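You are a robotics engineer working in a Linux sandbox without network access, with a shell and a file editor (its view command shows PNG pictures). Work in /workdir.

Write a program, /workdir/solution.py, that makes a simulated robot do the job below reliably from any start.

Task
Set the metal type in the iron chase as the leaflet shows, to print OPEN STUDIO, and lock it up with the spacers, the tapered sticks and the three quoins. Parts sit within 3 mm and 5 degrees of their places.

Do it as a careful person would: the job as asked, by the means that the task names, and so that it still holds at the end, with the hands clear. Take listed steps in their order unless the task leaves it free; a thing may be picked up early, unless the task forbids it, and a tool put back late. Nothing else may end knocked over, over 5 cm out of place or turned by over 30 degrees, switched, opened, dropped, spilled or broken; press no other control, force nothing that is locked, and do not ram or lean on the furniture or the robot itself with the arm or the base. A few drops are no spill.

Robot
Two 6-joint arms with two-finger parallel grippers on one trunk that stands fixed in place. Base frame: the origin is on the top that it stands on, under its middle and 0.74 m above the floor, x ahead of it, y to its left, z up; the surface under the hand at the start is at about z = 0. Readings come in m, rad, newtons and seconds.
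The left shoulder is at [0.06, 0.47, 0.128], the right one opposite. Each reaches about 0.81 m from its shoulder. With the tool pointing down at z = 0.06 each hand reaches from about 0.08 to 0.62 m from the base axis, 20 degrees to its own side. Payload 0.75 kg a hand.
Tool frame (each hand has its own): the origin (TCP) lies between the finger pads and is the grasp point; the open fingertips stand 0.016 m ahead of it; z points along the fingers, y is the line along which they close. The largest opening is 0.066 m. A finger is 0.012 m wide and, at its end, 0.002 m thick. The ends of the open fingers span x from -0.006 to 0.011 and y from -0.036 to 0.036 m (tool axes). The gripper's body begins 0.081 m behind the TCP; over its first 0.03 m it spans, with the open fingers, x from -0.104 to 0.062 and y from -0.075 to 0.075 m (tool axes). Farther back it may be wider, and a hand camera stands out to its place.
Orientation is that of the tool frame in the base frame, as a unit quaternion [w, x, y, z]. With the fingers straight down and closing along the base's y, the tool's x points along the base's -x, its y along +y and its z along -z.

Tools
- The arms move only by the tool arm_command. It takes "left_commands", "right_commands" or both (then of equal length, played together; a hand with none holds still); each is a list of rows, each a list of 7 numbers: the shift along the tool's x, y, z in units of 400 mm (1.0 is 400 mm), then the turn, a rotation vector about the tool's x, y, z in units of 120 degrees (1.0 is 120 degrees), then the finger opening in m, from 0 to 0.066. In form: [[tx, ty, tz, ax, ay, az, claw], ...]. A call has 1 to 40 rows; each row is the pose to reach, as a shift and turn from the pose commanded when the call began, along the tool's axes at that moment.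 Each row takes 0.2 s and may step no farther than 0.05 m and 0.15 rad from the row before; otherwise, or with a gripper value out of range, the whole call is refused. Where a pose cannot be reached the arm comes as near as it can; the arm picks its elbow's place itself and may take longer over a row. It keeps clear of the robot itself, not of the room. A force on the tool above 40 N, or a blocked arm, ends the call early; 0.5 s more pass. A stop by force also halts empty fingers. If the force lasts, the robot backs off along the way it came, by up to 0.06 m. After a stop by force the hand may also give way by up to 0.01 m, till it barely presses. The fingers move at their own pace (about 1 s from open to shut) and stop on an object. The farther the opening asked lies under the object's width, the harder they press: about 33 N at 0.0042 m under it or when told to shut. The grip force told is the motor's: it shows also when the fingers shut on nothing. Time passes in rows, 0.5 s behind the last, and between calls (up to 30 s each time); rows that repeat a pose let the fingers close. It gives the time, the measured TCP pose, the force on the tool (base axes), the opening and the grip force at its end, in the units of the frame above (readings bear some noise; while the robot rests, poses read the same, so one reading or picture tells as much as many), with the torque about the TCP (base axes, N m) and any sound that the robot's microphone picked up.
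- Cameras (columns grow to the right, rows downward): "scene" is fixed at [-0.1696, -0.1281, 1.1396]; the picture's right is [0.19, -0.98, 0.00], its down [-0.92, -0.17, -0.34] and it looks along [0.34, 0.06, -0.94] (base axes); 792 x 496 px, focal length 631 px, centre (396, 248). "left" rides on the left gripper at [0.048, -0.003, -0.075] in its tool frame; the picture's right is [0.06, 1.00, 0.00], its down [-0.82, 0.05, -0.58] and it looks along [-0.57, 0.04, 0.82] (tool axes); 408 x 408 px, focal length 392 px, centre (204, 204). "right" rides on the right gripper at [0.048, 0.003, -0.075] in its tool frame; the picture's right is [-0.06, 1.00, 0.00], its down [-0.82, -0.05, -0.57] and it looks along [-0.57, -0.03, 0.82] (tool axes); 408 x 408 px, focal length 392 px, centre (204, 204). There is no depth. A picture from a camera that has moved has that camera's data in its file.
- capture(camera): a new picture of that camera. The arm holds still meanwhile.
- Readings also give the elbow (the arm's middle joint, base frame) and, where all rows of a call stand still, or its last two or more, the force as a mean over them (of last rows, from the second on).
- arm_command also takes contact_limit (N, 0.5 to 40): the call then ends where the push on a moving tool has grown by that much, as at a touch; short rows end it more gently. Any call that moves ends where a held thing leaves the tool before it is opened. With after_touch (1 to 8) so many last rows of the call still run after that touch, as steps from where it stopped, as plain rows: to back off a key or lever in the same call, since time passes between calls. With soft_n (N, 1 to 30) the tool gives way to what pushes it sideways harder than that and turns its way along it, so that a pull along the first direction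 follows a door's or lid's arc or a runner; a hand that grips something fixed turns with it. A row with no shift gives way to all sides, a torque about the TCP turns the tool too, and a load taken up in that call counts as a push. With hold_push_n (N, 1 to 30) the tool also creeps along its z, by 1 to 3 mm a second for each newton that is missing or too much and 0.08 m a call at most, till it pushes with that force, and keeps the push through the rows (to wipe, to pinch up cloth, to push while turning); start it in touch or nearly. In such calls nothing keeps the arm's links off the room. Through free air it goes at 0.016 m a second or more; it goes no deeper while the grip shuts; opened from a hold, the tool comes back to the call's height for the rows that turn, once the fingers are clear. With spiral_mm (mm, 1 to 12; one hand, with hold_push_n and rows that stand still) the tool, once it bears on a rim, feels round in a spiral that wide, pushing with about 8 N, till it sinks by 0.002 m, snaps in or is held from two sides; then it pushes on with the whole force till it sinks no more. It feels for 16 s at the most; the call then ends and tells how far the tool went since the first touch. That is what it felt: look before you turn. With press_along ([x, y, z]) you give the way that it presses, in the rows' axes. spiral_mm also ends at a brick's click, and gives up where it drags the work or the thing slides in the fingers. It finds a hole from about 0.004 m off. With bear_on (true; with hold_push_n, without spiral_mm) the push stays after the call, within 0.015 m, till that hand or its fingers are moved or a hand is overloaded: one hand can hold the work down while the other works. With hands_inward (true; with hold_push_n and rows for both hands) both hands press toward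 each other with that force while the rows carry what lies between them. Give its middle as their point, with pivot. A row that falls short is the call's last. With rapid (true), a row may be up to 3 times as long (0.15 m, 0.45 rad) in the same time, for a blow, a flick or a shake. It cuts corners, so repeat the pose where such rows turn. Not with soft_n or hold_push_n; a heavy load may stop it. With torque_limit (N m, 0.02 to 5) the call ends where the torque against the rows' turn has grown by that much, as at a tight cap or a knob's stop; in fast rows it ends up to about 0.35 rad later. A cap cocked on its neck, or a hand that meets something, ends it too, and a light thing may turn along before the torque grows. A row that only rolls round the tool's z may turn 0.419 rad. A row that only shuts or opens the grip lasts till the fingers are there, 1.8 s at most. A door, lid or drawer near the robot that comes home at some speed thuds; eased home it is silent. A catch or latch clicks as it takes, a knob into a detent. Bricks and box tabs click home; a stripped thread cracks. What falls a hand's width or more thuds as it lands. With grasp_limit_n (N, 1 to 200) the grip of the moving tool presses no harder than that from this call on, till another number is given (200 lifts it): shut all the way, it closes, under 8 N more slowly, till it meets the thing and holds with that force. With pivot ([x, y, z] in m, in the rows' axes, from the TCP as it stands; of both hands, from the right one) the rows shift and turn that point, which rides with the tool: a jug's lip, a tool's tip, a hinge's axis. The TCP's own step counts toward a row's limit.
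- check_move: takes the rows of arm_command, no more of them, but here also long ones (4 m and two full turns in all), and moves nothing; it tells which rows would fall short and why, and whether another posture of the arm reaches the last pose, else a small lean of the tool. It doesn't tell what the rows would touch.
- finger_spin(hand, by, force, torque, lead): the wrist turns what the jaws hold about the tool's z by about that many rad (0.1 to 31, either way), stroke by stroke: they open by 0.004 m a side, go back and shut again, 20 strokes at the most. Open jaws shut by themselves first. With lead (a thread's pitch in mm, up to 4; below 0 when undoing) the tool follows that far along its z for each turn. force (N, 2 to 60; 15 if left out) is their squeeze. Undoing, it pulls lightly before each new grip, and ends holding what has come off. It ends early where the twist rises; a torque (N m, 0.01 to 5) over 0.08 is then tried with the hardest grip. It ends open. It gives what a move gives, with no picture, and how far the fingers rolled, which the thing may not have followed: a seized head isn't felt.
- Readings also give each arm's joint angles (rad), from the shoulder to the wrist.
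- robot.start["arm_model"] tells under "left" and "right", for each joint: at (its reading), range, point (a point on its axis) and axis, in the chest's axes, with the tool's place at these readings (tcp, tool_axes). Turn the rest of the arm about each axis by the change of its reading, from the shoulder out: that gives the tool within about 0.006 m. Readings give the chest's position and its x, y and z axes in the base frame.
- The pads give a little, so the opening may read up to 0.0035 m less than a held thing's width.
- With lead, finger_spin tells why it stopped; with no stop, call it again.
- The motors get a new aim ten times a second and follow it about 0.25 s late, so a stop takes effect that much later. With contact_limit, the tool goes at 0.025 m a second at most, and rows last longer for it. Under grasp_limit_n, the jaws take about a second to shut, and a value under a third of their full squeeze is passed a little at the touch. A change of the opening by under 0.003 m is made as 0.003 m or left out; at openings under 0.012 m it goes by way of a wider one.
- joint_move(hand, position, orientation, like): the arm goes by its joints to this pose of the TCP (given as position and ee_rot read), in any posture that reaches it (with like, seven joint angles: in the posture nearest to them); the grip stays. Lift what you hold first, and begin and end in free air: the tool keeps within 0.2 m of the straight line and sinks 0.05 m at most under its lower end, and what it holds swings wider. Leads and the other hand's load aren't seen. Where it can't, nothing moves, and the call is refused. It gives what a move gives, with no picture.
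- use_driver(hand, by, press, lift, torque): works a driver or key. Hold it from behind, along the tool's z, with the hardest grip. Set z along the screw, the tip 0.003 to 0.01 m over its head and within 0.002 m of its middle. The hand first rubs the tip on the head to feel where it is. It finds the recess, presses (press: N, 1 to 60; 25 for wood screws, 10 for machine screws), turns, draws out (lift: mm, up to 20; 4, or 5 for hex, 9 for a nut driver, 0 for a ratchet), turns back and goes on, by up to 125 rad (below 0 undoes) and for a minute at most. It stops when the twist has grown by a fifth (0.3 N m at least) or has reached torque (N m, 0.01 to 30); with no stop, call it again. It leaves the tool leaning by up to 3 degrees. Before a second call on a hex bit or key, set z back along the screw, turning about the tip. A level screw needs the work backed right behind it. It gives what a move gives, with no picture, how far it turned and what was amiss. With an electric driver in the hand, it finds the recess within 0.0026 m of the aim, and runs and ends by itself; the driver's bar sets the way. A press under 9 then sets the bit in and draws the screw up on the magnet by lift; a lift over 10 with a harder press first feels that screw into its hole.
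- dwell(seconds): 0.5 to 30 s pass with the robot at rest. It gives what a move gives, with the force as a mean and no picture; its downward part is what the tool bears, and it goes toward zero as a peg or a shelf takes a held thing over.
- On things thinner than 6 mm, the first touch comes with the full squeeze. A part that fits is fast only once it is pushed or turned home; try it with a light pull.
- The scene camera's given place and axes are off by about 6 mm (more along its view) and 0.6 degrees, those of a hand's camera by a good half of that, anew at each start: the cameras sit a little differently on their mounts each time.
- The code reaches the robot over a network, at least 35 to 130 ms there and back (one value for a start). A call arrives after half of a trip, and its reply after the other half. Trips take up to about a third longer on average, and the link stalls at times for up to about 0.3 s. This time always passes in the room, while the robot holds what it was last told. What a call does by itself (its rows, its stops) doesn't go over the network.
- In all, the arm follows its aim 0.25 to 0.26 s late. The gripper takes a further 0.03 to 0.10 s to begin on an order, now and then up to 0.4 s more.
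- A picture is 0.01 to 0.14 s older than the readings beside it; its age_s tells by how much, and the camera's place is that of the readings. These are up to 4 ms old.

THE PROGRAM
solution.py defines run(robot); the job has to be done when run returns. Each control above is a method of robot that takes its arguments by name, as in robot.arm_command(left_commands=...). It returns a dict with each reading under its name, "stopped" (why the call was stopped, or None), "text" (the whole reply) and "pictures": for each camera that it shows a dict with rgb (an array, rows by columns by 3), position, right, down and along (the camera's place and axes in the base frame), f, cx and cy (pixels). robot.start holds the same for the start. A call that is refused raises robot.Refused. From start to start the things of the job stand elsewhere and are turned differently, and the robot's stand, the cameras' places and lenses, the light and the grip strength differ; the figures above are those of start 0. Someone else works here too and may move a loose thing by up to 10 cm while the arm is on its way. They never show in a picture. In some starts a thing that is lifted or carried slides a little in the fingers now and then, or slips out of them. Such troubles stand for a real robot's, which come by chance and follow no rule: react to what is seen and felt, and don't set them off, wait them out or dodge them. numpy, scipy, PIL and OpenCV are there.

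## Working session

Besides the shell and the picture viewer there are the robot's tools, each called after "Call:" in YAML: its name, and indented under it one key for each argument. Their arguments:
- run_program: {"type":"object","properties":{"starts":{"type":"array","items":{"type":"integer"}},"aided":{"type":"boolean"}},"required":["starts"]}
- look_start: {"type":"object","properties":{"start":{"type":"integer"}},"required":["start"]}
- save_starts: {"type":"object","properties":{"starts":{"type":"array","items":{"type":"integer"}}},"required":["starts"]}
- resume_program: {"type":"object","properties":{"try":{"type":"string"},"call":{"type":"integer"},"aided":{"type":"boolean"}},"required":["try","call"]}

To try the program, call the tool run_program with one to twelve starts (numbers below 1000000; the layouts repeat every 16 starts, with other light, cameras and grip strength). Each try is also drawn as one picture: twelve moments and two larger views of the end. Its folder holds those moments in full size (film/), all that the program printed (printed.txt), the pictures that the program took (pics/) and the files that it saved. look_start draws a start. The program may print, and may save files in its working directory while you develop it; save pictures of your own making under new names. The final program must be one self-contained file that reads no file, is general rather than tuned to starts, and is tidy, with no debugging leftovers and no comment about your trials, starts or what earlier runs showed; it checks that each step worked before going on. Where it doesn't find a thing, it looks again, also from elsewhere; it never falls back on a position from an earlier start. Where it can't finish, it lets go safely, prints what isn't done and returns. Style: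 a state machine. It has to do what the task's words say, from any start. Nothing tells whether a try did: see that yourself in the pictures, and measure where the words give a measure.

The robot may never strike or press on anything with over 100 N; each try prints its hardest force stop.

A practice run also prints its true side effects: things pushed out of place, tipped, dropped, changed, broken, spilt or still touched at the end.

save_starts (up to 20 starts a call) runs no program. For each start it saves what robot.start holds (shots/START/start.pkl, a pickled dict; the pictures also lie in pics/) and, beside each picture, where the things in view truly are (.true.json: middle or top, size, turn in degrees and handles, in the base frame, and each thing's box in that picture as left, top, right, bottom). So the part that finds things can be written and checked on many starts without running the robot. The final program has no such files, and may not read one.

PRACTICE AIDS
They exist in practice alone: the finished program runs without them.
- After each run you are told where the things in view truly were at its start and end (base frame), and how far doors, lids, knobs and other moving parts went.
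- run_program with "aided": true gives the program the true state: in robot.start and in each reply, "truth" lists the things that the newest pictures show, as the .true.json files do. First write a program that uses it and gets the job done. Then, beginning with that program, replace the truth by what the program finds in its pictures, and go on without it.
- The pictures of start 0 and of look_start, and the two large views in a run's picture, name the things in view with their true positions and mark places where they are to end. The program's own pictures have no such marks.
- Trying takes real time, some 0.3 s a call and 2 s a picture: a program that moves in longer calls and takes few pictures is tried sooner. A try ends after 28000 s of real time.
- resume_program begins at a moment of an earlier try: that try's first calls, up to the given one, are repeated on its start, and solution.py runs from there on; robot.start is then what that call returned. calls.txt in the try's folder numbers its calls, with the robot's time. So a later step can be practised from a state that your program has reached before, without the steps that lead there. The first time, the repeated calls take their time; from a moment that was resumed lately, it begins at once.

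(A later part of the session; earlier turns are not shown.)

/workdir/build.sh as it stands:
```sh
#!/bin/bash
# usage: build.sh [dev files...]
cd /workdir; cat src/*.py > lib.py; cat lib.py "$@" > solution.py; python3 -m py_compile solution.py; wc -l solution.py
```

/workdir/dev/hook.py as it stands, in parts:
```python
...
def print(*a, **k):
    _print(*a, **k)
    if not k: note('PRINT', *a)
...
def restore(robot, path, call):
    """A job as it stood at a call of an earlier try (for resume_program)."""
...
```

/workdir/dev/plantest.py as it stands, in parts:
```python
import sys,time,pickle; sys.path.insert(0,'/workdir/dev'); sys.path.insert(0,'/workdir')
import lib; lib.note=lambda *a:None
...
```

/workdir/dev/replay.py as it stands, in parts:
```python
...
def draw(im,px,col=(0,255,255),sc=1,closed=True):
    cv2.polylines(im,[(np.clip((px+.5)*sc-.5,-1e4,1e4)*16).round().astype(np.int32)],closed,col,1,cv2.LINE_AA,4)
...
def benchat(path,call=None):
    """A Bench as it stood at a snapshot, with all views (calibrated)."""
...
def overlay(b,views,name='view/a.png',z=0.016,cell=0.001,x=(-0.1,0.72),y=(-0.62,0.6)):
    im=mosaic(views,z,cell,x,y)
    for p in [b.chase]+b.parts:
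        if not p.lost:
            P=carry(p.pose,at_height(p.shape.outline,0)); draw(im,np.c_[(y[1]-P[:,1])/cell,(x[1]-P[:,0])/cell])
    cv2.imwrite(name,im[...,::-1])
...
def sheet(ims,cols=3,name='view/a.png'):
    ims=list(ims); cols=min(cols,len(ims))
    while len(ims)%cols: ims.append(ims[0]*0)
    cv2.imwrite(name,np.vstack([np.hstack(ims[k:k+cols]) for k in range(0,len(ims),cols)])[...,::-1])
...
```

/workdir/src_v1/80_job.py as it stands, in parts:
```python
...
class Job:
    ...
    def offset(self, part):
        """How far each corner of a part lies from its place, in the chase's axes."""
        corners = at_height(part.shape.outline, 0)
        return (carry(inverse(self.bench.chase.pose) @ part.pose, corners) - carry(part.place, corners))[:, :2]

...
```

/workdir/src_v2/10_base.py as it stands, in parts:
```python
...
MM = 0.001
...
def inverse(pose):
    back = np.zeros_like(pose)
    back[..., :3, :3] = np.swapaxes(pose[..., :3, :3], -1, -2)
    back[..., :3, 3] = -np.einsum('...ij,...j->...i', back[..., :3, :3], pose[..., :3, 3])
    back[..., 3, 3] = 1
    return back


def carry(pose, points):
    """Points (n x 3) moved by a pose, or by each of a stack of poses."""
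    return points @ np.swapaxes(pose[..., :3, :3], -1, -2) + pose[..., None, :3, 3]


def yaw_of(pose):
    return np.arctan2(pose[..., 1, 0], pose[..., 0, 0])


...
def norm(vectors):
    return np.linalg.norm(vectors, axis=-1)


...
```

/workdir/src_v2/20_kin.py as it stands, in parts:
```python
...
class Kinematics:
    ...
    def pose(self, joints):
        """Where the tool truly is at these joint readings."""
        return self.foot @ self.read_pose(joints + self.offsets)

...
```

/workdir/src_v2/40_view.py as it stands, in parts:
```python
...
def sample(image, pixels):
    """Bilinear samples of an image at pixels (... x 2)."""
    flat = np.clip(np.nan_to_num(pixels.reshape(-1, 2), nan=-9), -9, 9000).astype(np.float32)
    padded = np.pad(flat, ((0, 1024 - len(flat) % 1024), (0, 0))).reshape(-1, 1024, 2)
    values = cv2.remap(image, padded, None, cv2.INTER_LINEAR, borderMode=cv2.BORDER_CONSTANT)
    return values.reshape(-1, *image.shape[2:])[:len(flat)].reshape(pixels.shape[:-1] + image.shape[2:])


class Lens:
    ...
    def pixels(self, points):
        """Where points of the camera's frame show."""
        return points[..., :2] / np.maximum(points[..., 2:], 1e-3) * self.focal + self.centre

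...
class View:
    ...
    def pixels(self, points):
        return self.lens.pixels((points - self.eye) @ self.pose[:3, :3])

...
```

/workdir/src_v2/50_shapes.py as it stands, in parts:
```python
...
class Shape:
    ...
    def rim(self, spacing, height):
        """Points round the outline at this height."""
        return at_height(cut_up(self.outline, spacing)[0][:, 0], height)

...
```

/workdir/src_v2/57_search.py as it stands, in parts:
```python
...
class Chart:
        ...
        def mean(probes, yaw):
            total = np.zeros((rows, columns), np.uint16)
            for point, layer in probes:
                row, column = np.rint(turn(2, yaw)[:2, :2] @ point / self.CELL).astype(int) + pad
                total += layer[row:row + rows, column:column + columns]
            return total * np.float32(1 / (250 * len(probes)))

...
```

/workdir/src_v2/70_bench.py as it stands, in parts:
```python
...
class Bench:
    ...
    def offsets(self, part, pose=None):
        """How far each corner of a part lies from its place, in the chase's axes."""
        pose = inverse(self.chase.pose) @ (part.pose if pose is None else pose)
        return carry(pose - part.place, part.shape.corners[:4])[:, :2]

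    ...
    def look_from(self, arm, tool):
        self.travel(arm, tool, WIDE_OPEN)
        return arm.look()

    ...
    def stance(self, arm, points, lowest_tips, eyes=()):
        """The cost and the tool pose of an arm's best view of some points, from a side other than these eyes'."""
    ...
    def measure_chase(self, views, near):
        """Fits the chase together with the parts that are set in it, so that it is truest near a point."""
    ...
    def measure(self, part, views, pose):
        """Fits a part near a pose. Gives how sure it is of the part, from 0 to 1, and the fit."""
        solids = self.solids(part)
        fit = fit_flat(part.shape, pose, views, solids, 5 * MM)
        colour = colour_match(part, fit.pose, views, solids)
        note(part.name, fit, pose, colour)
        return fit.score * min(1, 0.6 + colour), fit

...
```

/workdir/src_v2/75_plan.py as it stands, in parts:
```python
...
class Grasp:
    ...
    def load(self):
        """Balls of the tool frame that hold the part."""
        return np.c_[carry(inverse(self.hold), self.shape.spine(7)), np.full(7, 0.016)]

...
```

View /workdir/runs/023_start2/film.png

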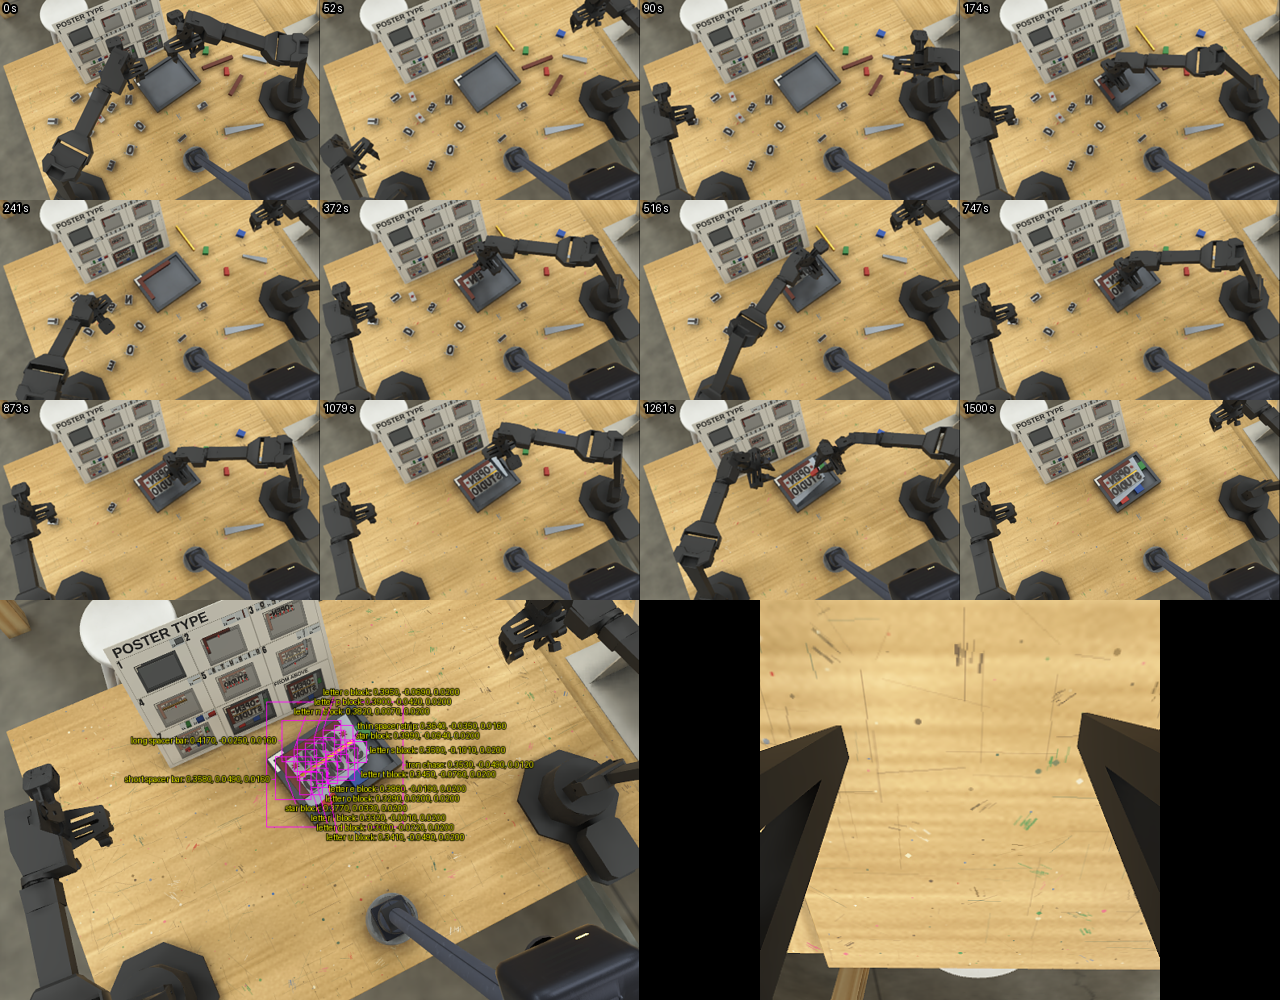

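```bash
cd /workdir; cat > dev/final.py <<'E'
"""Rectified end views of the forme, with nominal outlines; prints each part's measured offset."""
import sys; sys.path.insert(0,'/workdir/dev')
from replay import *
ims=[]; cell=0.0005
for r in sys.argv[1:]:
    b,views,d=benchat(r); vs=views[-6:]
    b.measure_chase(vs,b.chase.pose[:3,3]+(0,0,0.02))
    X,Y=np.meshgrid(np.arange(-0.095,0.095,cell),np.arange(-0.123,0.123,cell),indexing='ij')
    P=carry(b.chase.pose,np.stack([X,Y,np.full_like(X,0.027)],-1).reshape(-1,3)).reshape(X.shape+(3,))
    out=np.zeros(X.shape+(3,),np.uint8); best=np.zeros(X.shape)
    for v in vs:
        px=v.pixels(P); s=v.eye-P; q=(s[...,2]/norm(s))**6/norm(s)*(sample(v.room,px)>10)
        m=q>best; out[m]=sample(v.rgb,px)[m]; best[m]=q[m]
    worst=[]; text=''
    for p in b.parts:
        Q=carry(p.place,p.shape.corners[:4])
        if p.wedge: draw(out,np.c_[(Q[:,1]+0.123)/cell,(Q[:,0]+0.095)/cell],(255,255,0))
        sure,fit=b.measure(p,vs,b.chase.pose@p.place); o=b.offsets(p,fit.pose).mean(0)/MM; yaw=np.degrees(yaw_of(inverse(b.chase.pose)@fit.pose))
        if p.wedge or 'stick' in p.name: text+=f' {p.name.split()[0][:2]}{o.round(1)}'
        worst.append((round(float(norm(o)),1),round(float(yaw),1),round(sure,2),p.name))
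    print(r.split('/')[-1],text,'| worst',max(worst)[::3],'yaw',max(abs(w[1]) for w in worst),'least sure',min(w[2:] for w in worst))
    cv2.putText(out,r.split('start')[-1],(200,18),0,0.6,(255,0,255),2); ims.append(out)
sheet(ims,3)
E
python3 dev/final.py runs/023_*
```

```text
023_start11  sh[0.1 0.3] lo[-0.1  0. ] gr[-0.7 -0.1] re[-0.  -0.6] bl[ 0.3 -1.5] | worst (1.8, 'short spacer') yaw 0.9 least sure (0.7, 'I block')
023_start12  sh[-0.2 -0. ] lo[-0.1  0.1] gr[-1.  -0.3] re[-0.1 -0.4] bl[-0.3 -1. ] | worst (1.3, 'short spacer') yaw 0.5 least sure (0.67, 'I block')
023_start2  sh[-0.1  0.3] lo[-0.  0.] gr[-0.8 -0.2] re[ 0.1 -0.6] bl[-0.  -0.4] | worst (1.2, 'thin strip') yaw 0.6 least sure (0.73, 'P block')
023_start6  sh[0.1 0.3] lo[0.  0.1] gr[-0.5 -0.2] re[-0.1 -1.3] bl[-0.1 -1.3] | worst (1.4, 'short spacer') yaw 1.0 least sure (0.62, 'short spacer')
023_start8  sh[-0.2  0.1] lo[-0.1  0.1] gr[-1.5 -0.3] re[-0.3 -1.1] bl[-0.2 -0.9] | worst (1.5, 'green quoin') yaw 0.5 least sure (0.71, 'I block')
023_start9  sh[0.5 0.4] lo[-0.2  0.4] gr[-1.1 -0.3] re[-0.2 -1.1] bl[-0.2 -1.6] | worst (1.6, 'blue quoin') yaw 0.4 least sure (0.71, 'I block')
```

View /workdir/view/a.png

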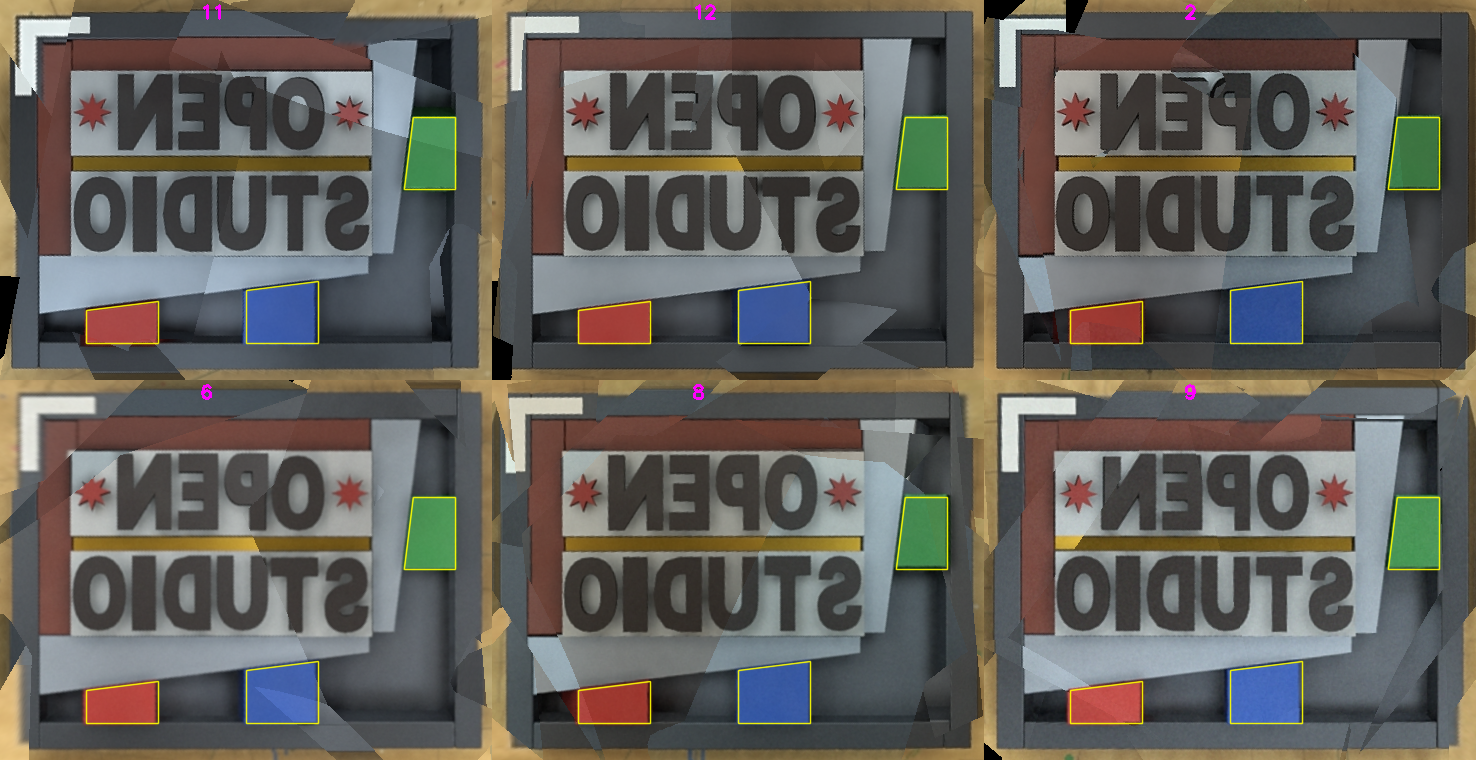

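```bash
cd /workdir; python3 - <<'E'
import pickle
d=pickle.load(open('runs/023_start6/rec.pkl','rb')); print(sorted(d['snaps'])[-8:], len(d['rec']))
for c in sorted(d['snaps'])[-8:]: print(c, d['snaps'][c]['steps'])
E
tail -3 runs/023_start6/calls.txt | cut -c1-150
cat > dev/exp.py <<'E'
def experiment(robot):
    job = restore(robot, '023_start6', CALL); b = job.bench
    for arm in b.arms:
        q = b.parts[-2] if arm.hand == 'left' else b.parts[-3]
    arm = b.arms[1]
    pts = np.concatenate([carry(p.pose, p.shape.rim(0.01, 0.02)) for p in b.parts[-2:]])
    cost, tool = b.stance(arm, pts, 0.05)
    v = b.look_from(arm, tool)
    for p in b.parts[-5:]: print(p.name, (b.chase.pose @ p.place)[:3, 3].round(4).tolist(), p.pose[:3, 3].round(4).tolist())
    print(b.chase.pose[:3, 3].round(4).tolist(), np.degrees(yaw_of(b.chase.pose)))
E
```

```text
[733, 754, 765, 776, 786, 796, 807, 817] 839
733 [(19, inf), (17, 0.003), (18, 0.003), (19, 0.003), (17, 0.0), (18, 0.0), (19, 0.0)]
754 [(17, 0.003), (18, 0.003), (19, 0.003), (17, 0.0), (18, 0.0), (19, 0.0)]
765 [(18, 0.003), (19, 0.003), (17, 0.0), (18, 0.0), (19, 0.0)]
776 [(19, 0.003), (17, 0.0), (18, 0.0), (19, 0.0)]
786 [(17, 0.0), (18, 0.0), (19, 0.0)]
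796 [(18, 0.0), (19, 0.0)]
807 [(19, 0.0)]
817 []
836 1314.7 s capture
837 1316.0 s arm_command
838 1319.8 s arm_command
```

```bash
cd /workdir; sed -i 's/CALL/817/' dev/exp.py; ./build.sh dev/hook.py dev/exp.py
```

```text
2495 solution.py
```

Call:
resume_program:
  try: "023_start6"
  call: 817

```text
start 6: the program ran to its end; ended at 1280 s after 5 calls; force stops 0; side effects: none; picture: runs/024_start6/film.png
truly, at the start (base frame, m): iron chase middle [0.28, -0.005, 0.012], turned -91.0 degrees; short spacer bar middle [0.141, -0.256, 0.008], turned -90.0 degrees; long spacer bar middle [0.339, -0.206, 0.008], turned 2.0 degrees; star block middle [0.186, 0.27, 0.012], turned -88.0 degrees; letter n block middle [0.516, 0.186, 0.012], turned -42.0 degrees; letter e block middle [0.361, 0.403, 0.012], turned 51.0 degrees; letter p block middle [0.433, 0.275, 0.012], turned -10.0 degrees; letter o block middle [0.141, -0.054, 0.012], turned -99.0 degrees; star block middle [0.198, 0.321, 0.012], turned -138.0 degrees; letter o block middle [0.067, 0.093, 0.012], turned 2.0 degrees; letter i block middle [0.115, 0.322, 0.012], turned 147.0 degrees; letter d block middle [0.349, 0.224, 0.012], turned 39.0 degrees; letter u block middle [0.231, 0.177, 0.012], turned 40.0 degrees; letter t block middle [0.453, 0.114, 0.012], turned 20.0 degrees; letter s block middle [0.275, 0.303, 0.012], turned 133.0 degrees; thin spacer strip middle [0.448, -0.195, 0.008], turned -79.0 degrees
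truly, at the end (base frame, m): iron chase middle [0.28, -0.005, 0.012], turned -91.0 degrees; short spacer bar middle [0.304, 0.091, 0.016], turned 89.0 degrees; long spacer bar middle [0.348, 0.007, 0.016], turned 89.0 degrees; star block middle [0.318, -0.057, 0.02], turned -91.0 degrees; letter n block middle [0.32, 0.045, 0.02], turned -91.0 degrees; letter e block middle [0.319, 0.019, 0.02], turned -91.0 degrees; letter p block middle [0.319, -0.005, 0.02], turned -91.0 degrees; letter o block middle [0.318, -0.032, 0.02], turned -91.0 degrees; star block middle [0.32, 0.071, 0.02], turned -91.0 degrees; letter o block middle [0.27, 0.069, 0.02], turned 89.0 degrees; letter i block middle [0.27, 0.047, 0.02], turned 89.0 degrees; letter d block middle [0.269, 0.026, 0.02], turned -91.0 degrees; letter u block middle [0.269, -0.002, 0.02], turned -91.0 degrees; letter t block middle [0.268, -0.029, 0.02], turned -91.0 degrees; letter s block middle [0.268, -0.054, 0.02], turned -91.0 degrees; thin spacer strip middle [0.294, 0.008, 0.016], turned -91.0 degrees
short stick [0.2967, -0.0791, 0.008] [0.2967, -0.0791, 0.008]
long stick [0.2347, 0.0158, 0.008] [0.2347, 0.0158, 0.008]
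green quoin [0.2921, -0.1003, 0.008] [0.2927, -0.1001, 0.008]
red quoin [0.2111, 0.057, 0.008] [0.2113, 0.0582, 0.008]
blue quoin [0.2137, -0.0231, 0.008] [0.2143, -0.0221, 0.008]
[0.2764, -0.007, 0.0] 178.2892072717962
real 2 s, cpu 1 s, done 20
```

View /workdir/runs/024_start6/film.png

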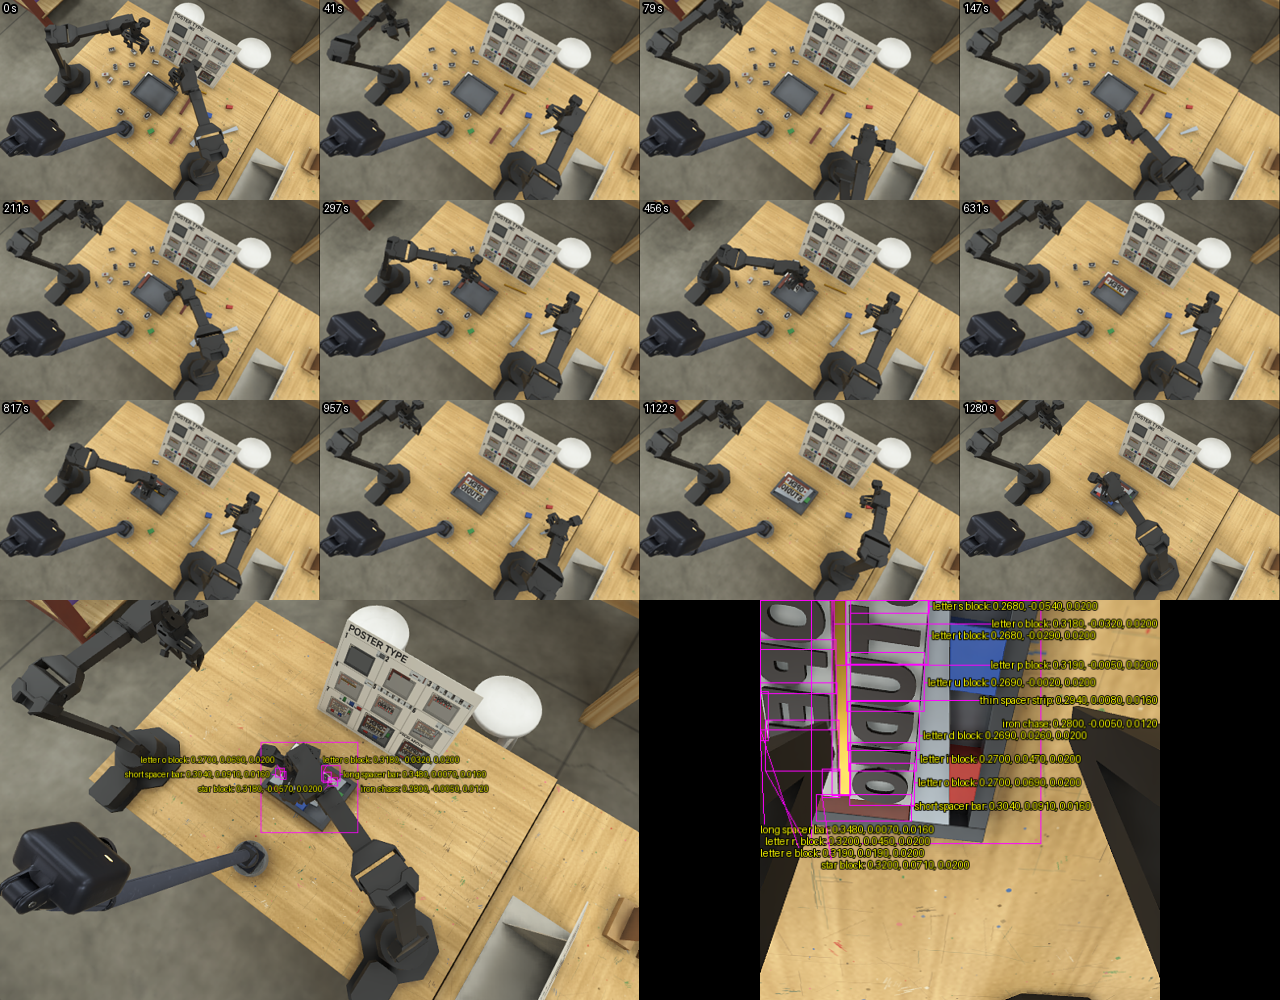

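```bash
cd /workdir; ls runs/024_start6 runs/024_start6/*/ | head -30
```

```text
runs/024_start6:
calls.txt
film
film.png
log.txt
pics
printed.txt
rec.pkl
solution.py

runs/024_start6/film/:
00_0s.png
01_41s.png
02_79s.png
03_147s.png
04_211s.png
05_297s.png
06_456s.png
07_631s.png
08_817s.png
09_957s.png
10_1122s.png
11_1280s.png

runs/024_start6/pics/:
875_right.json
875_right.png
880_right.json
880_right.png
```

```bash
cd /workdir; ./build.sh dev/hook.py
```

```text
2485 solution.py
```

Call:
run_program:
  starts: [16,17,19,20,21,23,26,29]

```text
start 16: the program ran to its end; ended at 1551 s after 988 calls; force stops 0; side effects: none; picture: runs/025_start16/film.png
truly, at the start (base frame, m): iron chase middle [0.266, -0.03, 0.012], turned -96.0 degrees; short spacer bar middle [0.331, -0.285, 0.008], turned -46.0 degrees; long spacer bar middle [0.112, 0.076, 0.008], turned 69.0 degrees; star block middle [0.383, 0.244, 0.012], turned -139.0 degrees; letter n block middle [0.3, 0.299, 0.012], turned -86.0 degrees; letter e block middle [0.277, 0.377, 0.012], turned -88.0 degrees; letter p block middle [0.278, 0.139, 0.012], turned 16.0 degrees; letter o block middle [0.451, 0.355, 0.012], turned 67.0 degrees; star block middle [0.18, 0.356, 0.012], turned -48.0 degrees; letter o block middle [0.037, 0.273, 0.012], turned -76.0 degrees; letter i block middle [0.103, -0.114, 0.012], turned -99.0 degrees; letter d block middle [0.419, 0.457, 0.012], turned 18.0 degrees; letter u block middle [0.374, 0.183, 0.012], turned 60.0 degrees; letter t block middle [0.182, 0.279, 0.012], turned 81.0 degrees; letter s block middle [0.094, 0.292, 0.012], turned -171.0 degrees; thin spacer strip middle [0.471, -0.43, 0.008], turned 81.0 degrees
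truly, at the end (base frame, m): iron chase middle [0.266, -0.03, 0.012], turned -96.0 degrees; short spacer bar middle [0.298, 0.063, 0.016], turned 84.0 degrees; long spacer bar middle [0.335, -0.025, 0.016], turned 84.0 degrees; star block middle [0.313, 0.042, 0.02], turned -96.0 degrees; letter n block middle [0.31, 0.016, 0.02], turned 84.0 degrees; letter e block middle [0.307, -0.01, 0.02], turned -96.0 degrees; letter p block middle [0.305, -0.034, 0.02], turned -96.0 degrees; letter o block middle [0.302, -0.06, 0.02], turned 84.0 degrees; star block middle [0.299, -0.085, 0.02], turned 84.0 degrees; letter o block middle [0.262, 0.044, 0.02], turned 84.0 degrees; letter i block middle [0.26, 0.022, 0.02], turned -96.0 degrees; letter d block middle [0.258, 0.001, 0.02], turned -96.0 degrees; letter u block middle [0.255, -0.026, 0.02], turned -96.0 degrees; letter t block middle [0.252, -0.053, 0.02], turned -96.0 degrees; letter s block middle [0.25, -0.079, 0.02], turned -96.0 degrees; thin spacer strip middle [0.281, -0.019, 0.016], turned 84.0 degrees
Trouble: the right hand was stopped as it rose: stopped in row 5 (right hand): the held thing left the tool; the commanded pose is now the measured one.
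Trouble: the left hand was stopped as it rose: stopped in row 5 (left hand): the held thing left the tool; the commanded pose is now the measured one.
Trouble: the right hand was stopped as it rose: stopped in row 5 (right hand): the held thing left the tool; the commanded pose is now the measured one.
The forme is set and locked up.
real 812 s, cpu 140 s, done 20

start 17: the program ran to its end; ended at 1364 s after 828 calls; force stops 0; side effects: none; picture: runs/025_start17/film.png
truly, at the start (base frame, m): iron chase middle [0.274, -0.011, 0.012], turned -85.0 degrees; short spacer bar middle [0.148, -0.233, 0.008], turned -77.0 degrees; long spacer bar middle [0.296, -0.24, 0.008], turned 169.0 degrees; star block middle [0.194, 0.24, 0.012], turned -134.0 degrees; letter n block middle [0.473, 0.255, 0.012], turned -69.0 degrees; letter e block middle [0.289, 0.412, 0.012], turned -121.0 degrees; letter p block middle [0.293, 0.203, 0.012], turned 38.0 degrees; letter o block middle [0.396, 0.434, 0.012], turned 176.0 degrees; star block middle [0.459, 0.04, 0.012], turned -130.0 degrees; letter o block middle [0.334, 0.292, 0.012], turned 152.0 degrees; letter i block middle [0.193, 0.423, 0.012], turned -2.0 degrees; letter d block middle [0.493, 0.401, 0.012], turned 137.0 degrees; letter u block middle [0.228, 0.319, 0.012], turned -176.0 degrees; letter t block middle [0.086, 0.06, 0.012], turned -28.0 degrees; letter s block middle [0.404, 0.249, 0.012], turned 57.0 degrees; thin spacer strip middle [0.165, -0.304, 0.008], turned 3.0 degrees
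truly, at the end (base frame, m): iron chase middle [0.274, -0.011, 0.012], turned -85.0 degrees; short spacer bar middle [0.288, 0.087, 0.016], turned 95.0 degrees; long spacer bar middle [0.341, 0.008, 0.016], turned -85.0 degrees; star block middle [0.306, 0.069, 0.02], turned -85.0 degrees; letter n block middle [0.308, 0.043, 0.02], turned 95.0 degrees; letter e block middle [0.31, 0.017, 0.02], turned -85.0 degrees; letter p block middle [0.313, -0.007, 0.02], turned -85.0 degrees; letter o block middle [0.256, 0.061, 0.02], turned -85.0 degrees; star block middle [0.317, -0.059, 0.02], turned -85.0 degrees; letter o block middle [0.315, -0.034, 0.02], turned 95.0 degrees; letter i block middle [0.258, 0.039, 0.02], turned -85.0 degrees; letter d block middle [0.26, 0.018, 0.02], turned -85.0 degrees; letter u block middle [0.263, -0.009, 0.02], turned -85.0 degrees; letter t block middle [0.265, -0.036, 0.02], turned -85.0 degrees; letter s block middle [0.267, -0.062, 0.02], turned -85.0 degrees; thin spacer strip middle [0.287, 0.003, 0.016], turned 95.0 degrees
Trouble: the short spacer is not where it was.
Trouble: the left hand was stopped as it rose: stopped in row 5 (left hand): the held thing left the tool; the commanded pose is now the measured one.
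The forme is set and locked up.
real 700 s, cpu 103 s, done 20

start 19: the program ran to its end; ended at 1529 s after 967 calls; force stops 0; side effects: none; picture: runs/025_start19/film.png
truly, at the start (base frame, m): iron chase middle [0.294, -0.013, 0.012], turned -89.0 degrees; short spacer bar middle [0.173, -0.252, 0.008], turned -112.0 degrees; long spacer bar middle [0.077, -0.08, 0.008], turned -89.0 degrees; star block middle [0.045, 0.275, 0.012], turned 101.0 degrees; letter n block middle [0.16, 0.244, 0.012], turned -67.0 degrees; letter e block middle [0.344, 0.299, 0.012], turned -13.0 degrees; letter p block middle [0.115, 0.067, 0.012], turned 14.0 degrees; letter o block middle [0.354, 0.433, 0.012], turned 84.0 degrees; star block middle [0.418, 0.302, 0.012], turned 127.0 degrees; letter o block middle [0.241, 0.208, 0.012], turned 128.0 degrees; letter i block middle [0.422, 0.126, 0.012], turned 56.0 degrees; letter d block middle [0.391, 0.185, 0.012], turned -110.0 degrees; letter u block middle [0.32, 0.168, 0.012], turned 117.0 degrees; letter t block middle [0.149, -0.051, 0.012], turned -162.0 degrees; letter s block middle [0.274, 0.367, 0.012], turned 166.0 degrees; thin spacer strip middle [0.487, -0.207, 0.008], turned -92.0 degrees
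truly, at the end (base frame, m): iron chase middle [0.294, -0.013, 0.012], turned -89.0 degrees; short spacer bar middle [0.314, 0.083, 0.016], turned -89.0 degrees; long spacer bar middle [0.362, 0.0, 0.016], turned 91.0 degrees; star block middle [0.331, 0.064, 0.02], turned -89.0 degrees; letter n block middle [0.332, 0.038, 0.02], turned 91.0 degrees; letter e block middle [0.332, 0.012, 0.02], turned -89.0 degrees; letter p block middle [0.332, -0.012, 0.02], turned -89.0 degrees; letter o block middle [0.281, 0.06, 0.02], turned 91.0 degrees; star block middle [0.333, -0.064, 0.02], turned 91.0 degrees; letter o block middle [0.333, -0.039, 0.02], turned 91.0 degrees; letter i block middle [0.282, 0.038, 0.02], turned 91.0 degrees; letter d block middle [0.282, 0.017, 0.02], turned -89.0 degrees; letter u block middle [0.282, -0.011, 0.02], turned -89.0 degrees; letter t block middle [0.283, -0.038, 0.02], turned -89.0 degrees; letter s block middle [0.283, -0.063, 0.02], turned -89.0 degrees; thin spacer strip middle [0.307, 0.0, 0.016], turned -89.0 degrees
Trouble: the long spacer cannot be gripped as planned.
Trouble: the long spacer cannot be gripped as planned.
Trouble: the right hand was stopped as it rose: stopped in row 5 (right hand): the held thing left the tool; the commanded pose is now the measured one.
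Trouble: the right hand was stopped as it rose: stopped in row 1 (right hand): the held thing left the tool; the commanded pose is now the measured one.
The forme is set and locked up.
real 807 s, cpu 149 s, done 20

start 20: the program ran to its end; ended at 1485 s after 822 calls; force stops 0; side effects: none; picture: runs/025_start20/film.png
truly, at the start (base frame, m): iron chase middle [0.312, -0.015, 0.012], turned 9.0 degrees; short spacer bar middle [0.403, -0.242, 0.008], turned 105.0 degrees; long spacer bar middle [0.251, -0.177, 0.008], turned -10.0 degrees; star block middle [0.271, 0.169, 0.012], turned -132.0 degrees; letter n block middle [0.128, -0.08, 0.012], turned 20.0 degrees; letter e block middle [0.467, 0.168, 0.012], turned 23.0 degrees; letter o block middle [0.481, 0.256, 0.012], turned -146.0 degrees; star block middle [0.349, 0.22, 0.012], turned 47.0 degrees; letter o block middle [0.262, 0.468, 0.012], turned -102.0 degrees; letter i block middle [0.025, 0.227, 0.012], turned -4.0 degrees; letter d block middle [0.074, 0.074, 0.012], turned -73.0 degrees; letter u block middle [0.2, 0.138, 0.012], turned 123.0 degrees; letter t block middle [0.169, 0.221, 0.012], turned 144.0 degrees; letter s block middle [0.407, 0.148, 0.012], turned -162.0 degrees; thin spacer strip middle [0.373, -0.306, 0.008], turned 179.0 degrees; long tapered stick middle [0.054, -0.26, 0.008], turned -115.0 degrees
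truly, at the end (base frame, m): iron chase middle [0.312, -0.015, 0.012], turned 9.0 degrees; short spacer bar middle [0.213, -0.008, 0.016], turned -171.0 degrees; long spacer bar middle [0.289, 0.05, 0.016], turned -171.0 degrees; star block middle [0.23, 0.011, 0.02], turned 9.0 degrees; letter n block middle [0.256, 0.015, 0.02], turned -171.0 degrees; letter e block middle [0.282, 0.019, 0.02], turned 9.0 degrees; letter p block middle [0.305, 0.023, 0.02], turned 9.0 degrees; letter o block middle [0.241, -0.038, 0.02], turned 8.0 degrees; star block middle [0.357, 0.031, 0.02], turned -171.0 degrees; letter o block middle [0.332, 0.027, 0.02], turned 9.0 degrees; letter i block middle [0.025, 0.227, 0.012], turned -4.0 degrees; letter d block middle [0.074, 0.074, 0.012], turned -73.0 degrees; letter u block middle [0.237, 0.101, 0.012], turned -120.0 degrees; letter t block middle [0.169, 0.221, 0.012], turned 144.0 degrees; letter s block middle [0.407, 0.148, 0.012], turned -162.0 degrees; thin spacer strip middle [0.297, -0.004, 0.016], turned 9.0 degrees
Trouble: the short spacer is not where it was.
Trouble: the left hand was stopped as it rose: stopped in row 5 (left hand): the held thing left the tool; the commanded pose is now the measured one.
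Trouble: the I block was not gripped.
Trouble: the I block could not be handed over.
Trouble: the I block did not come down on the bare table.
Trouble: the I block is not where it was.
Trouble: the I block is not where it was.
Trouble: the fingers met something over the I block.
Trouble: the I block is not where it was.
Not done: I block, D block, U block, T block, S block, short stick, long stick, green quoin, red quoin, blue quoin.
real 849 s, cpu 227 s, done 10

start 21: the program ran to its end; ended at 1242 s after 751 calls; force stops 0; side effects: none; picture: runs/025_start21/film.png
truly, at the start (base frame, m): iron chase middle [0.301, -0.032, 0.012], turned -86.0 degrees; short spacer bar middle [0.155, -0.203, 0.008], turned 16.0 degrees; long spacer bar middle [0.34, -0.21, 0.008], turned -16.0 degrees; star block middle [0.068, 0.091, 0.012], turned 153.0 degrees; letter n block middle [0.333, 0.479, 0.012], turned 6.0 degrees; letter e block middle [0.226, 0.295, 0.012], turned -129.0 degrees; letter p block middle [0.202, 0.368, 0.012], turned 84.0 degrees; letter o block middle [0.436, 0.148, 0.012], turned 80.0 degrees; star block middle [0.137, 0.065, 0.012], turned -59.0 degrees; letter o block middle [0.385, 0.292, 0.012], turned -143.0 degrees; letter i block middle [0.117, 0.236, 0.012], turned 18.0 degrees; letter d block middle [0.46, 0.283, 0.012], turned -106.0 degrees; letter u block middle [0.359, 0.138, 0.012], turned 168.0 degrees; letter t block middle [0.507, 0.389, 0.012], turned 5.0 degrees; letter s block middle [0.143, 0.122, 0.012], turned -86.0 degrees; thin spacer strip middle [0.298, -0.299, 0.008], turned 22.0 degrees
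truly, at the end (base frame, m): iron chase middle [0.301, -0.032, 0.012], turned -86.0 degrees; short spacer bar middle [0.316, 0.065, 0.016], turned -86.0 degrees; long spacer bar middle [0.368, -0.015, 0.016], turned 94.0 degrees; star block middle [0.343, -0.081, 0.02], turned 94.0 degrees; letter n block middle [0.336, 0.021, 0.02], turned -86.0 degrees; letter e block middle [0.338, -0.006, 0.02], turned -86.0 degrees; letter p block middle [0.339, -0.029, 0.02], turned -86.0 degrees; letter o block middle [0.341, -0.056, 0.02], turned 94.0 degrees; star block middle [0.334, 0.047, 0.02], turned 94.0 degrees; letter o block middle [0.284, 0.04, 0.02], turned -86.0 degrees; letter i block middle [0.286, 0.018, 0.02], turned 94.0 degrees; letter d block middle [0.287, -0.003, 0.02], turned -86.0 degrees; letter u block middle [0.289, -0.031, 0.02], turned -86.0 degrees; letter t block middle [0.291, -0.058, 0.02], turned -86.0 degrees; letter s block middle [0.293, -0.083, 0.02], turned -86.0 degrees; thin spacer strip middle [0.313, -0.018, 0.016], turned 94.0 degrees
The forme is set and locked up.
real 621 s, cpu 85 s, done 20

start 23: the program ran to its end; ended at 1250 s after 779 calls; force stops 0; side effects: none; picture: runs/025_start23/film.png
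truly, at the start (base frame, m): iron chase middle [0.334, -0.015, 0.012], turned -9.0 degrees; short spacer bar middle [0.224, -0.496, 0.008], turned -97.0 degrees; long spacer bar middle [0.203, -0.19, 0.008], turned 165.0 degrees; star block middle [0.122, 0.148, 0.012], turned -109.0 degrees; letter n block middle [0.263, 0.44, 0.012], turned 10.0 degrees; letter e block middle [0.149, 0.072, 0.012], turned 67.0 degrees; letter p block middle [0.424, 0.357, 0.012], turned 0.0 degrees; letter o block middle [0.012, 0.146, 0.012], turned -70.0 degrees; star block middle [0.265, 0.374, 0.012], turned 140.0 degrees; letter o block middle [0.122, 0.351, 0.012], turned -71.0 degrees; letter i block middle [0.343, 0.381, 0.012], turned 128.0 degrees; letter d block middle [0.466, 0.295, 0.012], turned -86.0 degrees; letter u block middle [0.18, 0.25, 0.012], turned -171.0 degrees; letter t block middle [0.399, 0.14, 0.012], turned 135.0 degrees; letter s block middle [0.414, 0.223, 0.012], turned 24.0 degrees; thin spacer strip middle [0.265, -0.273, 0.008], turned -18.0 degrees
truly, at the end (base frame, m): iron chase middle [0.334, -0.015, 0.012], turned -9.0 degrees; short spacer bar middle [0.243, 0.023, 0.016], turned -9.0 degrees; long spacer bar middle [0.332, 0.055, 0.016], turned -9.0 degrees; star block middle [0.391, 0.015, 0.02], turned -9.0 degrees; letter n block middle [0.29, 0.032, 0.02], turned 171.0 degrees; letter e block middle [0.316, 0.027, 0.02], turned -9.0 degrees; letter p block middle [0.34, 0.023, 0.02], turned -9.0 degrees; letter o block middle [0.26, -0.014, 0.02], turned 171.0 degrees; star block middle [0.265, 0.036, 0.02], turned -9.0 degrees; letter o block middle [0.366, 0.019, 0.02], turned 171.0 degrees; letter i block middle [0.282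, -0.018, 0.02], turned -9.0 degrees; letter d block middle [0.303, -0.021, 0.02], turned -9.0 degrees; letter u block middle [0.33, -0.026, 0.02], turned -9.0 degrees; letter t block middle [0.356, -0.03, 0.02], turned -9.0 degrees; letter s block middle [0.381, -0.034, 0.02], turned -9.0 degrees; thin spacer strip middle [0.323, 0.001, 0.016], turned 171.0 degrees
Trouble: the star block is not where it was.
The forme is set and locked up.
real 660 s, cpu 94 s, done 20

start 26: the program ran to its end; ended at 1422 s after 881 calls; force stops 0; side effects: none; picture: runs/025_start26/film.png
truly, at the start (base frame, m): iron chase middle [0.285, -0.02, 0.012], turned -90.0 degrees; short spacer bar middle [0.406, -0.193, 0.008], turned 86.0 degrees; long spacer bar middle [0.427, -0.054, 0.008], turned 95.0 degrees; star block middle [0.143, 0.122, 0.012], turned 54.0 degrees; letter n block middle [0.45, 0.131, 0.012], turned -88.0 degrees; letter e block middle [0.076, 0.239, 0.012], turned 47.0 degrees; letter p block middle [0.18, 0.346, 0.012], turned 41.0 degrees; letter o block middle [0.087, -0.024, 0.012], turned 102.0 degrees; star block middle [0.303, 0.375, 0.012], turned -120.0 degrees; letter o block middle [0.307, 0.437, 0.012], turned 96.0 degrees; letter i block middle [0.369, 0.172, 0.012], turned -125.0 degrees; letter d block middle [0.589, 0.283, 0.012], turned -103.0 degrees; letter u block middle [0.038, 0.32, 0.012], turned -8.0 degrees; letter t block middle [0.215, 0.164, 0.012], turned -175.0 degrees; letter s block middle [0.37, 0.253, 0.012], turned 134.0 degrees; thin spacer strip middle [0.061, -0.132, 0.008], turned -142.0 degrees
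truly, at the end (base frame, m): iron chase middle [0.285, -0.02, 0.012], turned -90.0 degrees; short spacer bar middle [0.307, 0.076, 0.016], turned 90.0 degrees; long spacer bar middle [0.353, -0.007, 0.016], turned -90.0 degrees; star block middle [0.324, -0.072, 0.02], turned 90.0 degrees; letter n block middle [0.324, 0.031, 0.02], turned 90.0 degrees; letter e block middle [0.324, 0.004, 0.02], turned -90.0 degrees; letter p block middle [0.324, -0.02, 0.02], turned -90.0 degrees; letter o block middle [0.324, -0.046, 0.02], turned -90.0 degrees; star block middle [0.324, 0.057, 0.02], turned -90.0 degrees; letter o block middle [0.274, 0.053, 0.02], turned -90.0 degrees; letter i block middle [0.274, 0.031, 0.02], turned -90.0 degrees; letter d block middle [0.274, 0.01, 0.02], turned -90.0 degrees; letter u block middle [0.274, -0.017, 0.02], turned -90.0 degrees; letter t block middle [0.274, -0.044, 0.02], turned -90.0 degrees; letter s block middle [0.274, -0.07, 0.02], turned -90.0 degrees; thin spacer strip middle [0.299, -0.008, 0.016], turned -90.0 degrees
The forme is set and locked up.
real 712 s, cpu 98 s, done 20

start 29: the program ran to its end; ended at 1340 s after 804 calls; force stops 0; side effects: none; picture: runs/025_start29/film.png
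truly, at the start (base frame, m): iron chase middle [0.279, -0.025, 0.012], turned -90.0 degrees; short spacer bar middle [0.432, -0.219, 0.008], turned 88.0 degrees; long spacer bar middle [0.232, -0.227, 0.008], turned 20.0 degrees; star block middle [0.153, 0.111, 0.012], turned -18.0 degrees; letter n block middle [0.315, 0.159, 0.012], turned 117.0 degrees; letter e block middle [0.466, 0.072, 0.012], turned 78.0 degrees; letter p block middle [0.494, 0.21, 0.012], turned 94.0 degrees; letter o block middle [0.123, -0.01, 0.012], turned -68.0 degrees; star block middle [0.164, 0.176, 0.012], turned 166.0 degrees; letter o block middle [0.037, 0.289, 0.012], turned -107.0 degrees; letter i block middle [0.382, 0.443, 0.012], turned 136.0 degrees; letter d block middle [0.406, -0.04, 0.012], turned -91.0 degrees; letter u block middle [0.248, 0.278, 0.012], turned -130.0 degrees; letter t block middle [0.244, 0.196, 0.012], turned 170.0 degrees; letter s block middle [0.316, 0.425, 0.012], turned 102.0 degrees; thin spacer strip middle [0.263, -0.283, 0.008], turned -2.0 degrees
truly, at the end (base frame, m): iron chase middle [0.279, -0.025, 0.012], turned -90.0 degrees; short spacer bar middle [0.302, 0.071, 0.016], turned 90.0 degrees; long spacer bar middle [0.347, -0.013, 0.016], turned 90.0 degrees; star block middle [0.318, 0.052, 0.02], turned 90.0 degrees; letter n block middle [0.318, 0.026, 0.02], turned 90.0 degrees; letter e block middle [0.318, -0.001, 0.02], turned -90.0 degrees; letter p block middle [0.318, -0.025, 0.02], turned -90.0 degrees; letter o block middle [0.317, -0.051, 0.02], turned 90.0 degrees; star block middle [0.317, -0.077, 0.02], turned -90.0 degrees; letter o block middle [0.268, 0.048, 0.02], turned -90.0 degrees; letter i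 block middle [0.268, 0.026, 0.02], turned -90.0 degrees; letter d block middle [0.268, 0.005, 0.02], turned -90.0 degrees; letter u block middle [0.267, -0.022, 0.02], turned -90.0 degrees; letter t block middle [0.267, -0.049, 0.02], turned -90.0 degrees; letter s block middle [0.267, -0.075, 0.02], turned -90.0 degrees; thin spacer strip middle [0.293, -0.012, 0.016], turned 90.0 degrees
The forme is set and locked up.
real 689 s, cpu 105 s, done 20
```

```bash
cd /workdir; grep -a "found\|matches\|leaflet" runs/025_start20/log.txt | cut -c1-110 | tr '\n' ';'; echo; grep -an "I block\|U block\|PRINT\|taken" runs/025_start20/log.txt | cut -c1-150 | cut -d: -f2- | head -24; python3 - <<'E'
import sys; sys.path.insert(0,'dev')
from replay import *
b,views,d=benchat('runs/025_start20',1)
c=sorted(d['snaps'])[1]
b,views,d=benchat('runs/025_start20',c); overlay(b,[v for v in views if v.n<=c],z=0.02,x=(-0.08,0.56),y=(-0.2,0.56),cell=0.0008)
E
```

```text
67 matches [ 0 12  0 66 31 15 27 93 83 71 64 29  0 12 18  0  0 75 18  0 44 29 29  0  0  0  0  0];67 leaflet 0.3935;67 found chase 0.5779;67 found long stick 0.8812;67 found long spacer 0.8024;67 found thin strip 0.7451;67 found short spacer 0.9008;67 found short stick 0.741;67 found green quoin 0.885;67 found star block 0.8332;67 found N block 0.8128;67 found T block 0.8071;67 found star block 0.7701;67 found blue quoin 0.6596;67 found S block 0.6587;67 found P block 0.6072;67 found O block 0.6044;135 leaflet 0.5236;135 found red quoin 0.7485;135 found O block 0.6937;135 found E block 0.5868;135 found D block 0.5377;
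155 locate I block []
155 locate U block []
164 locate I block []
164 locate U block []
172 locate I block []
172 locate U block []
181 locate I block []
181 locate U block []
190 locate I block []
190 locate U block [(1, 10, 0.51), (4, 6, 0.53), (2, 5, 0.49), (3, 5, 0.49), (4, 5, 0.5), (0, 4, 0.4)]
261 locate I block [(5, 17, 0.54), (4, 13, 0.62), (4, 12, 0.61), (0, 10, 0.54), (2, 10, 0.54), (0, 5, 0.46)]
261 I block s0.54 n108 d[ 0.1 -0.  -0. ][-0.  -0.  -0.1] 0.6077
265 PRINT Trouble: the short spacer is not where it was.
415 PRINT Trouble: the left hand was stopped as it rose: stopped in row 5 (left hand): the held thing left the tool; the commanded pose is now the
606 plan I block left cost0.9 w15 lean0 
608 I block s0.50 n39 d[-0.1  0.3  0. ][ 0.  -0.  -0.2] 0.6231
619 PRINT Trouble: the I block was not gripped.
628 I block s0.17 n111 d[ 2.4 -4.9 -0. ][ 0.  -0.   0.8] 0.6676
628 locate I block [(2, 17, 0.62), (0, 14, 0.59), (0, 7, 0.48), (2, 7, 0.45), (4, 6, 0.49), (4, 3, 0.45)]
628 plan I block left cost2.6 w42 lean90 MEET[280. -80. 100.] take w15 angle90 gap9.0
632 I block s0.50 n17 d[0.  0.  0.6][-0.  -0.2  0. ] 0.7446
644 taken False l miss[-0.2  0.1  0.4] F[-0.7  1.  -6.5] w41.6 r miss[-14.1   6.2  -4.1] F[ -3.2 -11.    4.2] w0.0 0.015
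646 PRINT Trouble: the I block could not be handed over.
655 PRINT Trouble: the I block did not come down on the bare table.
```

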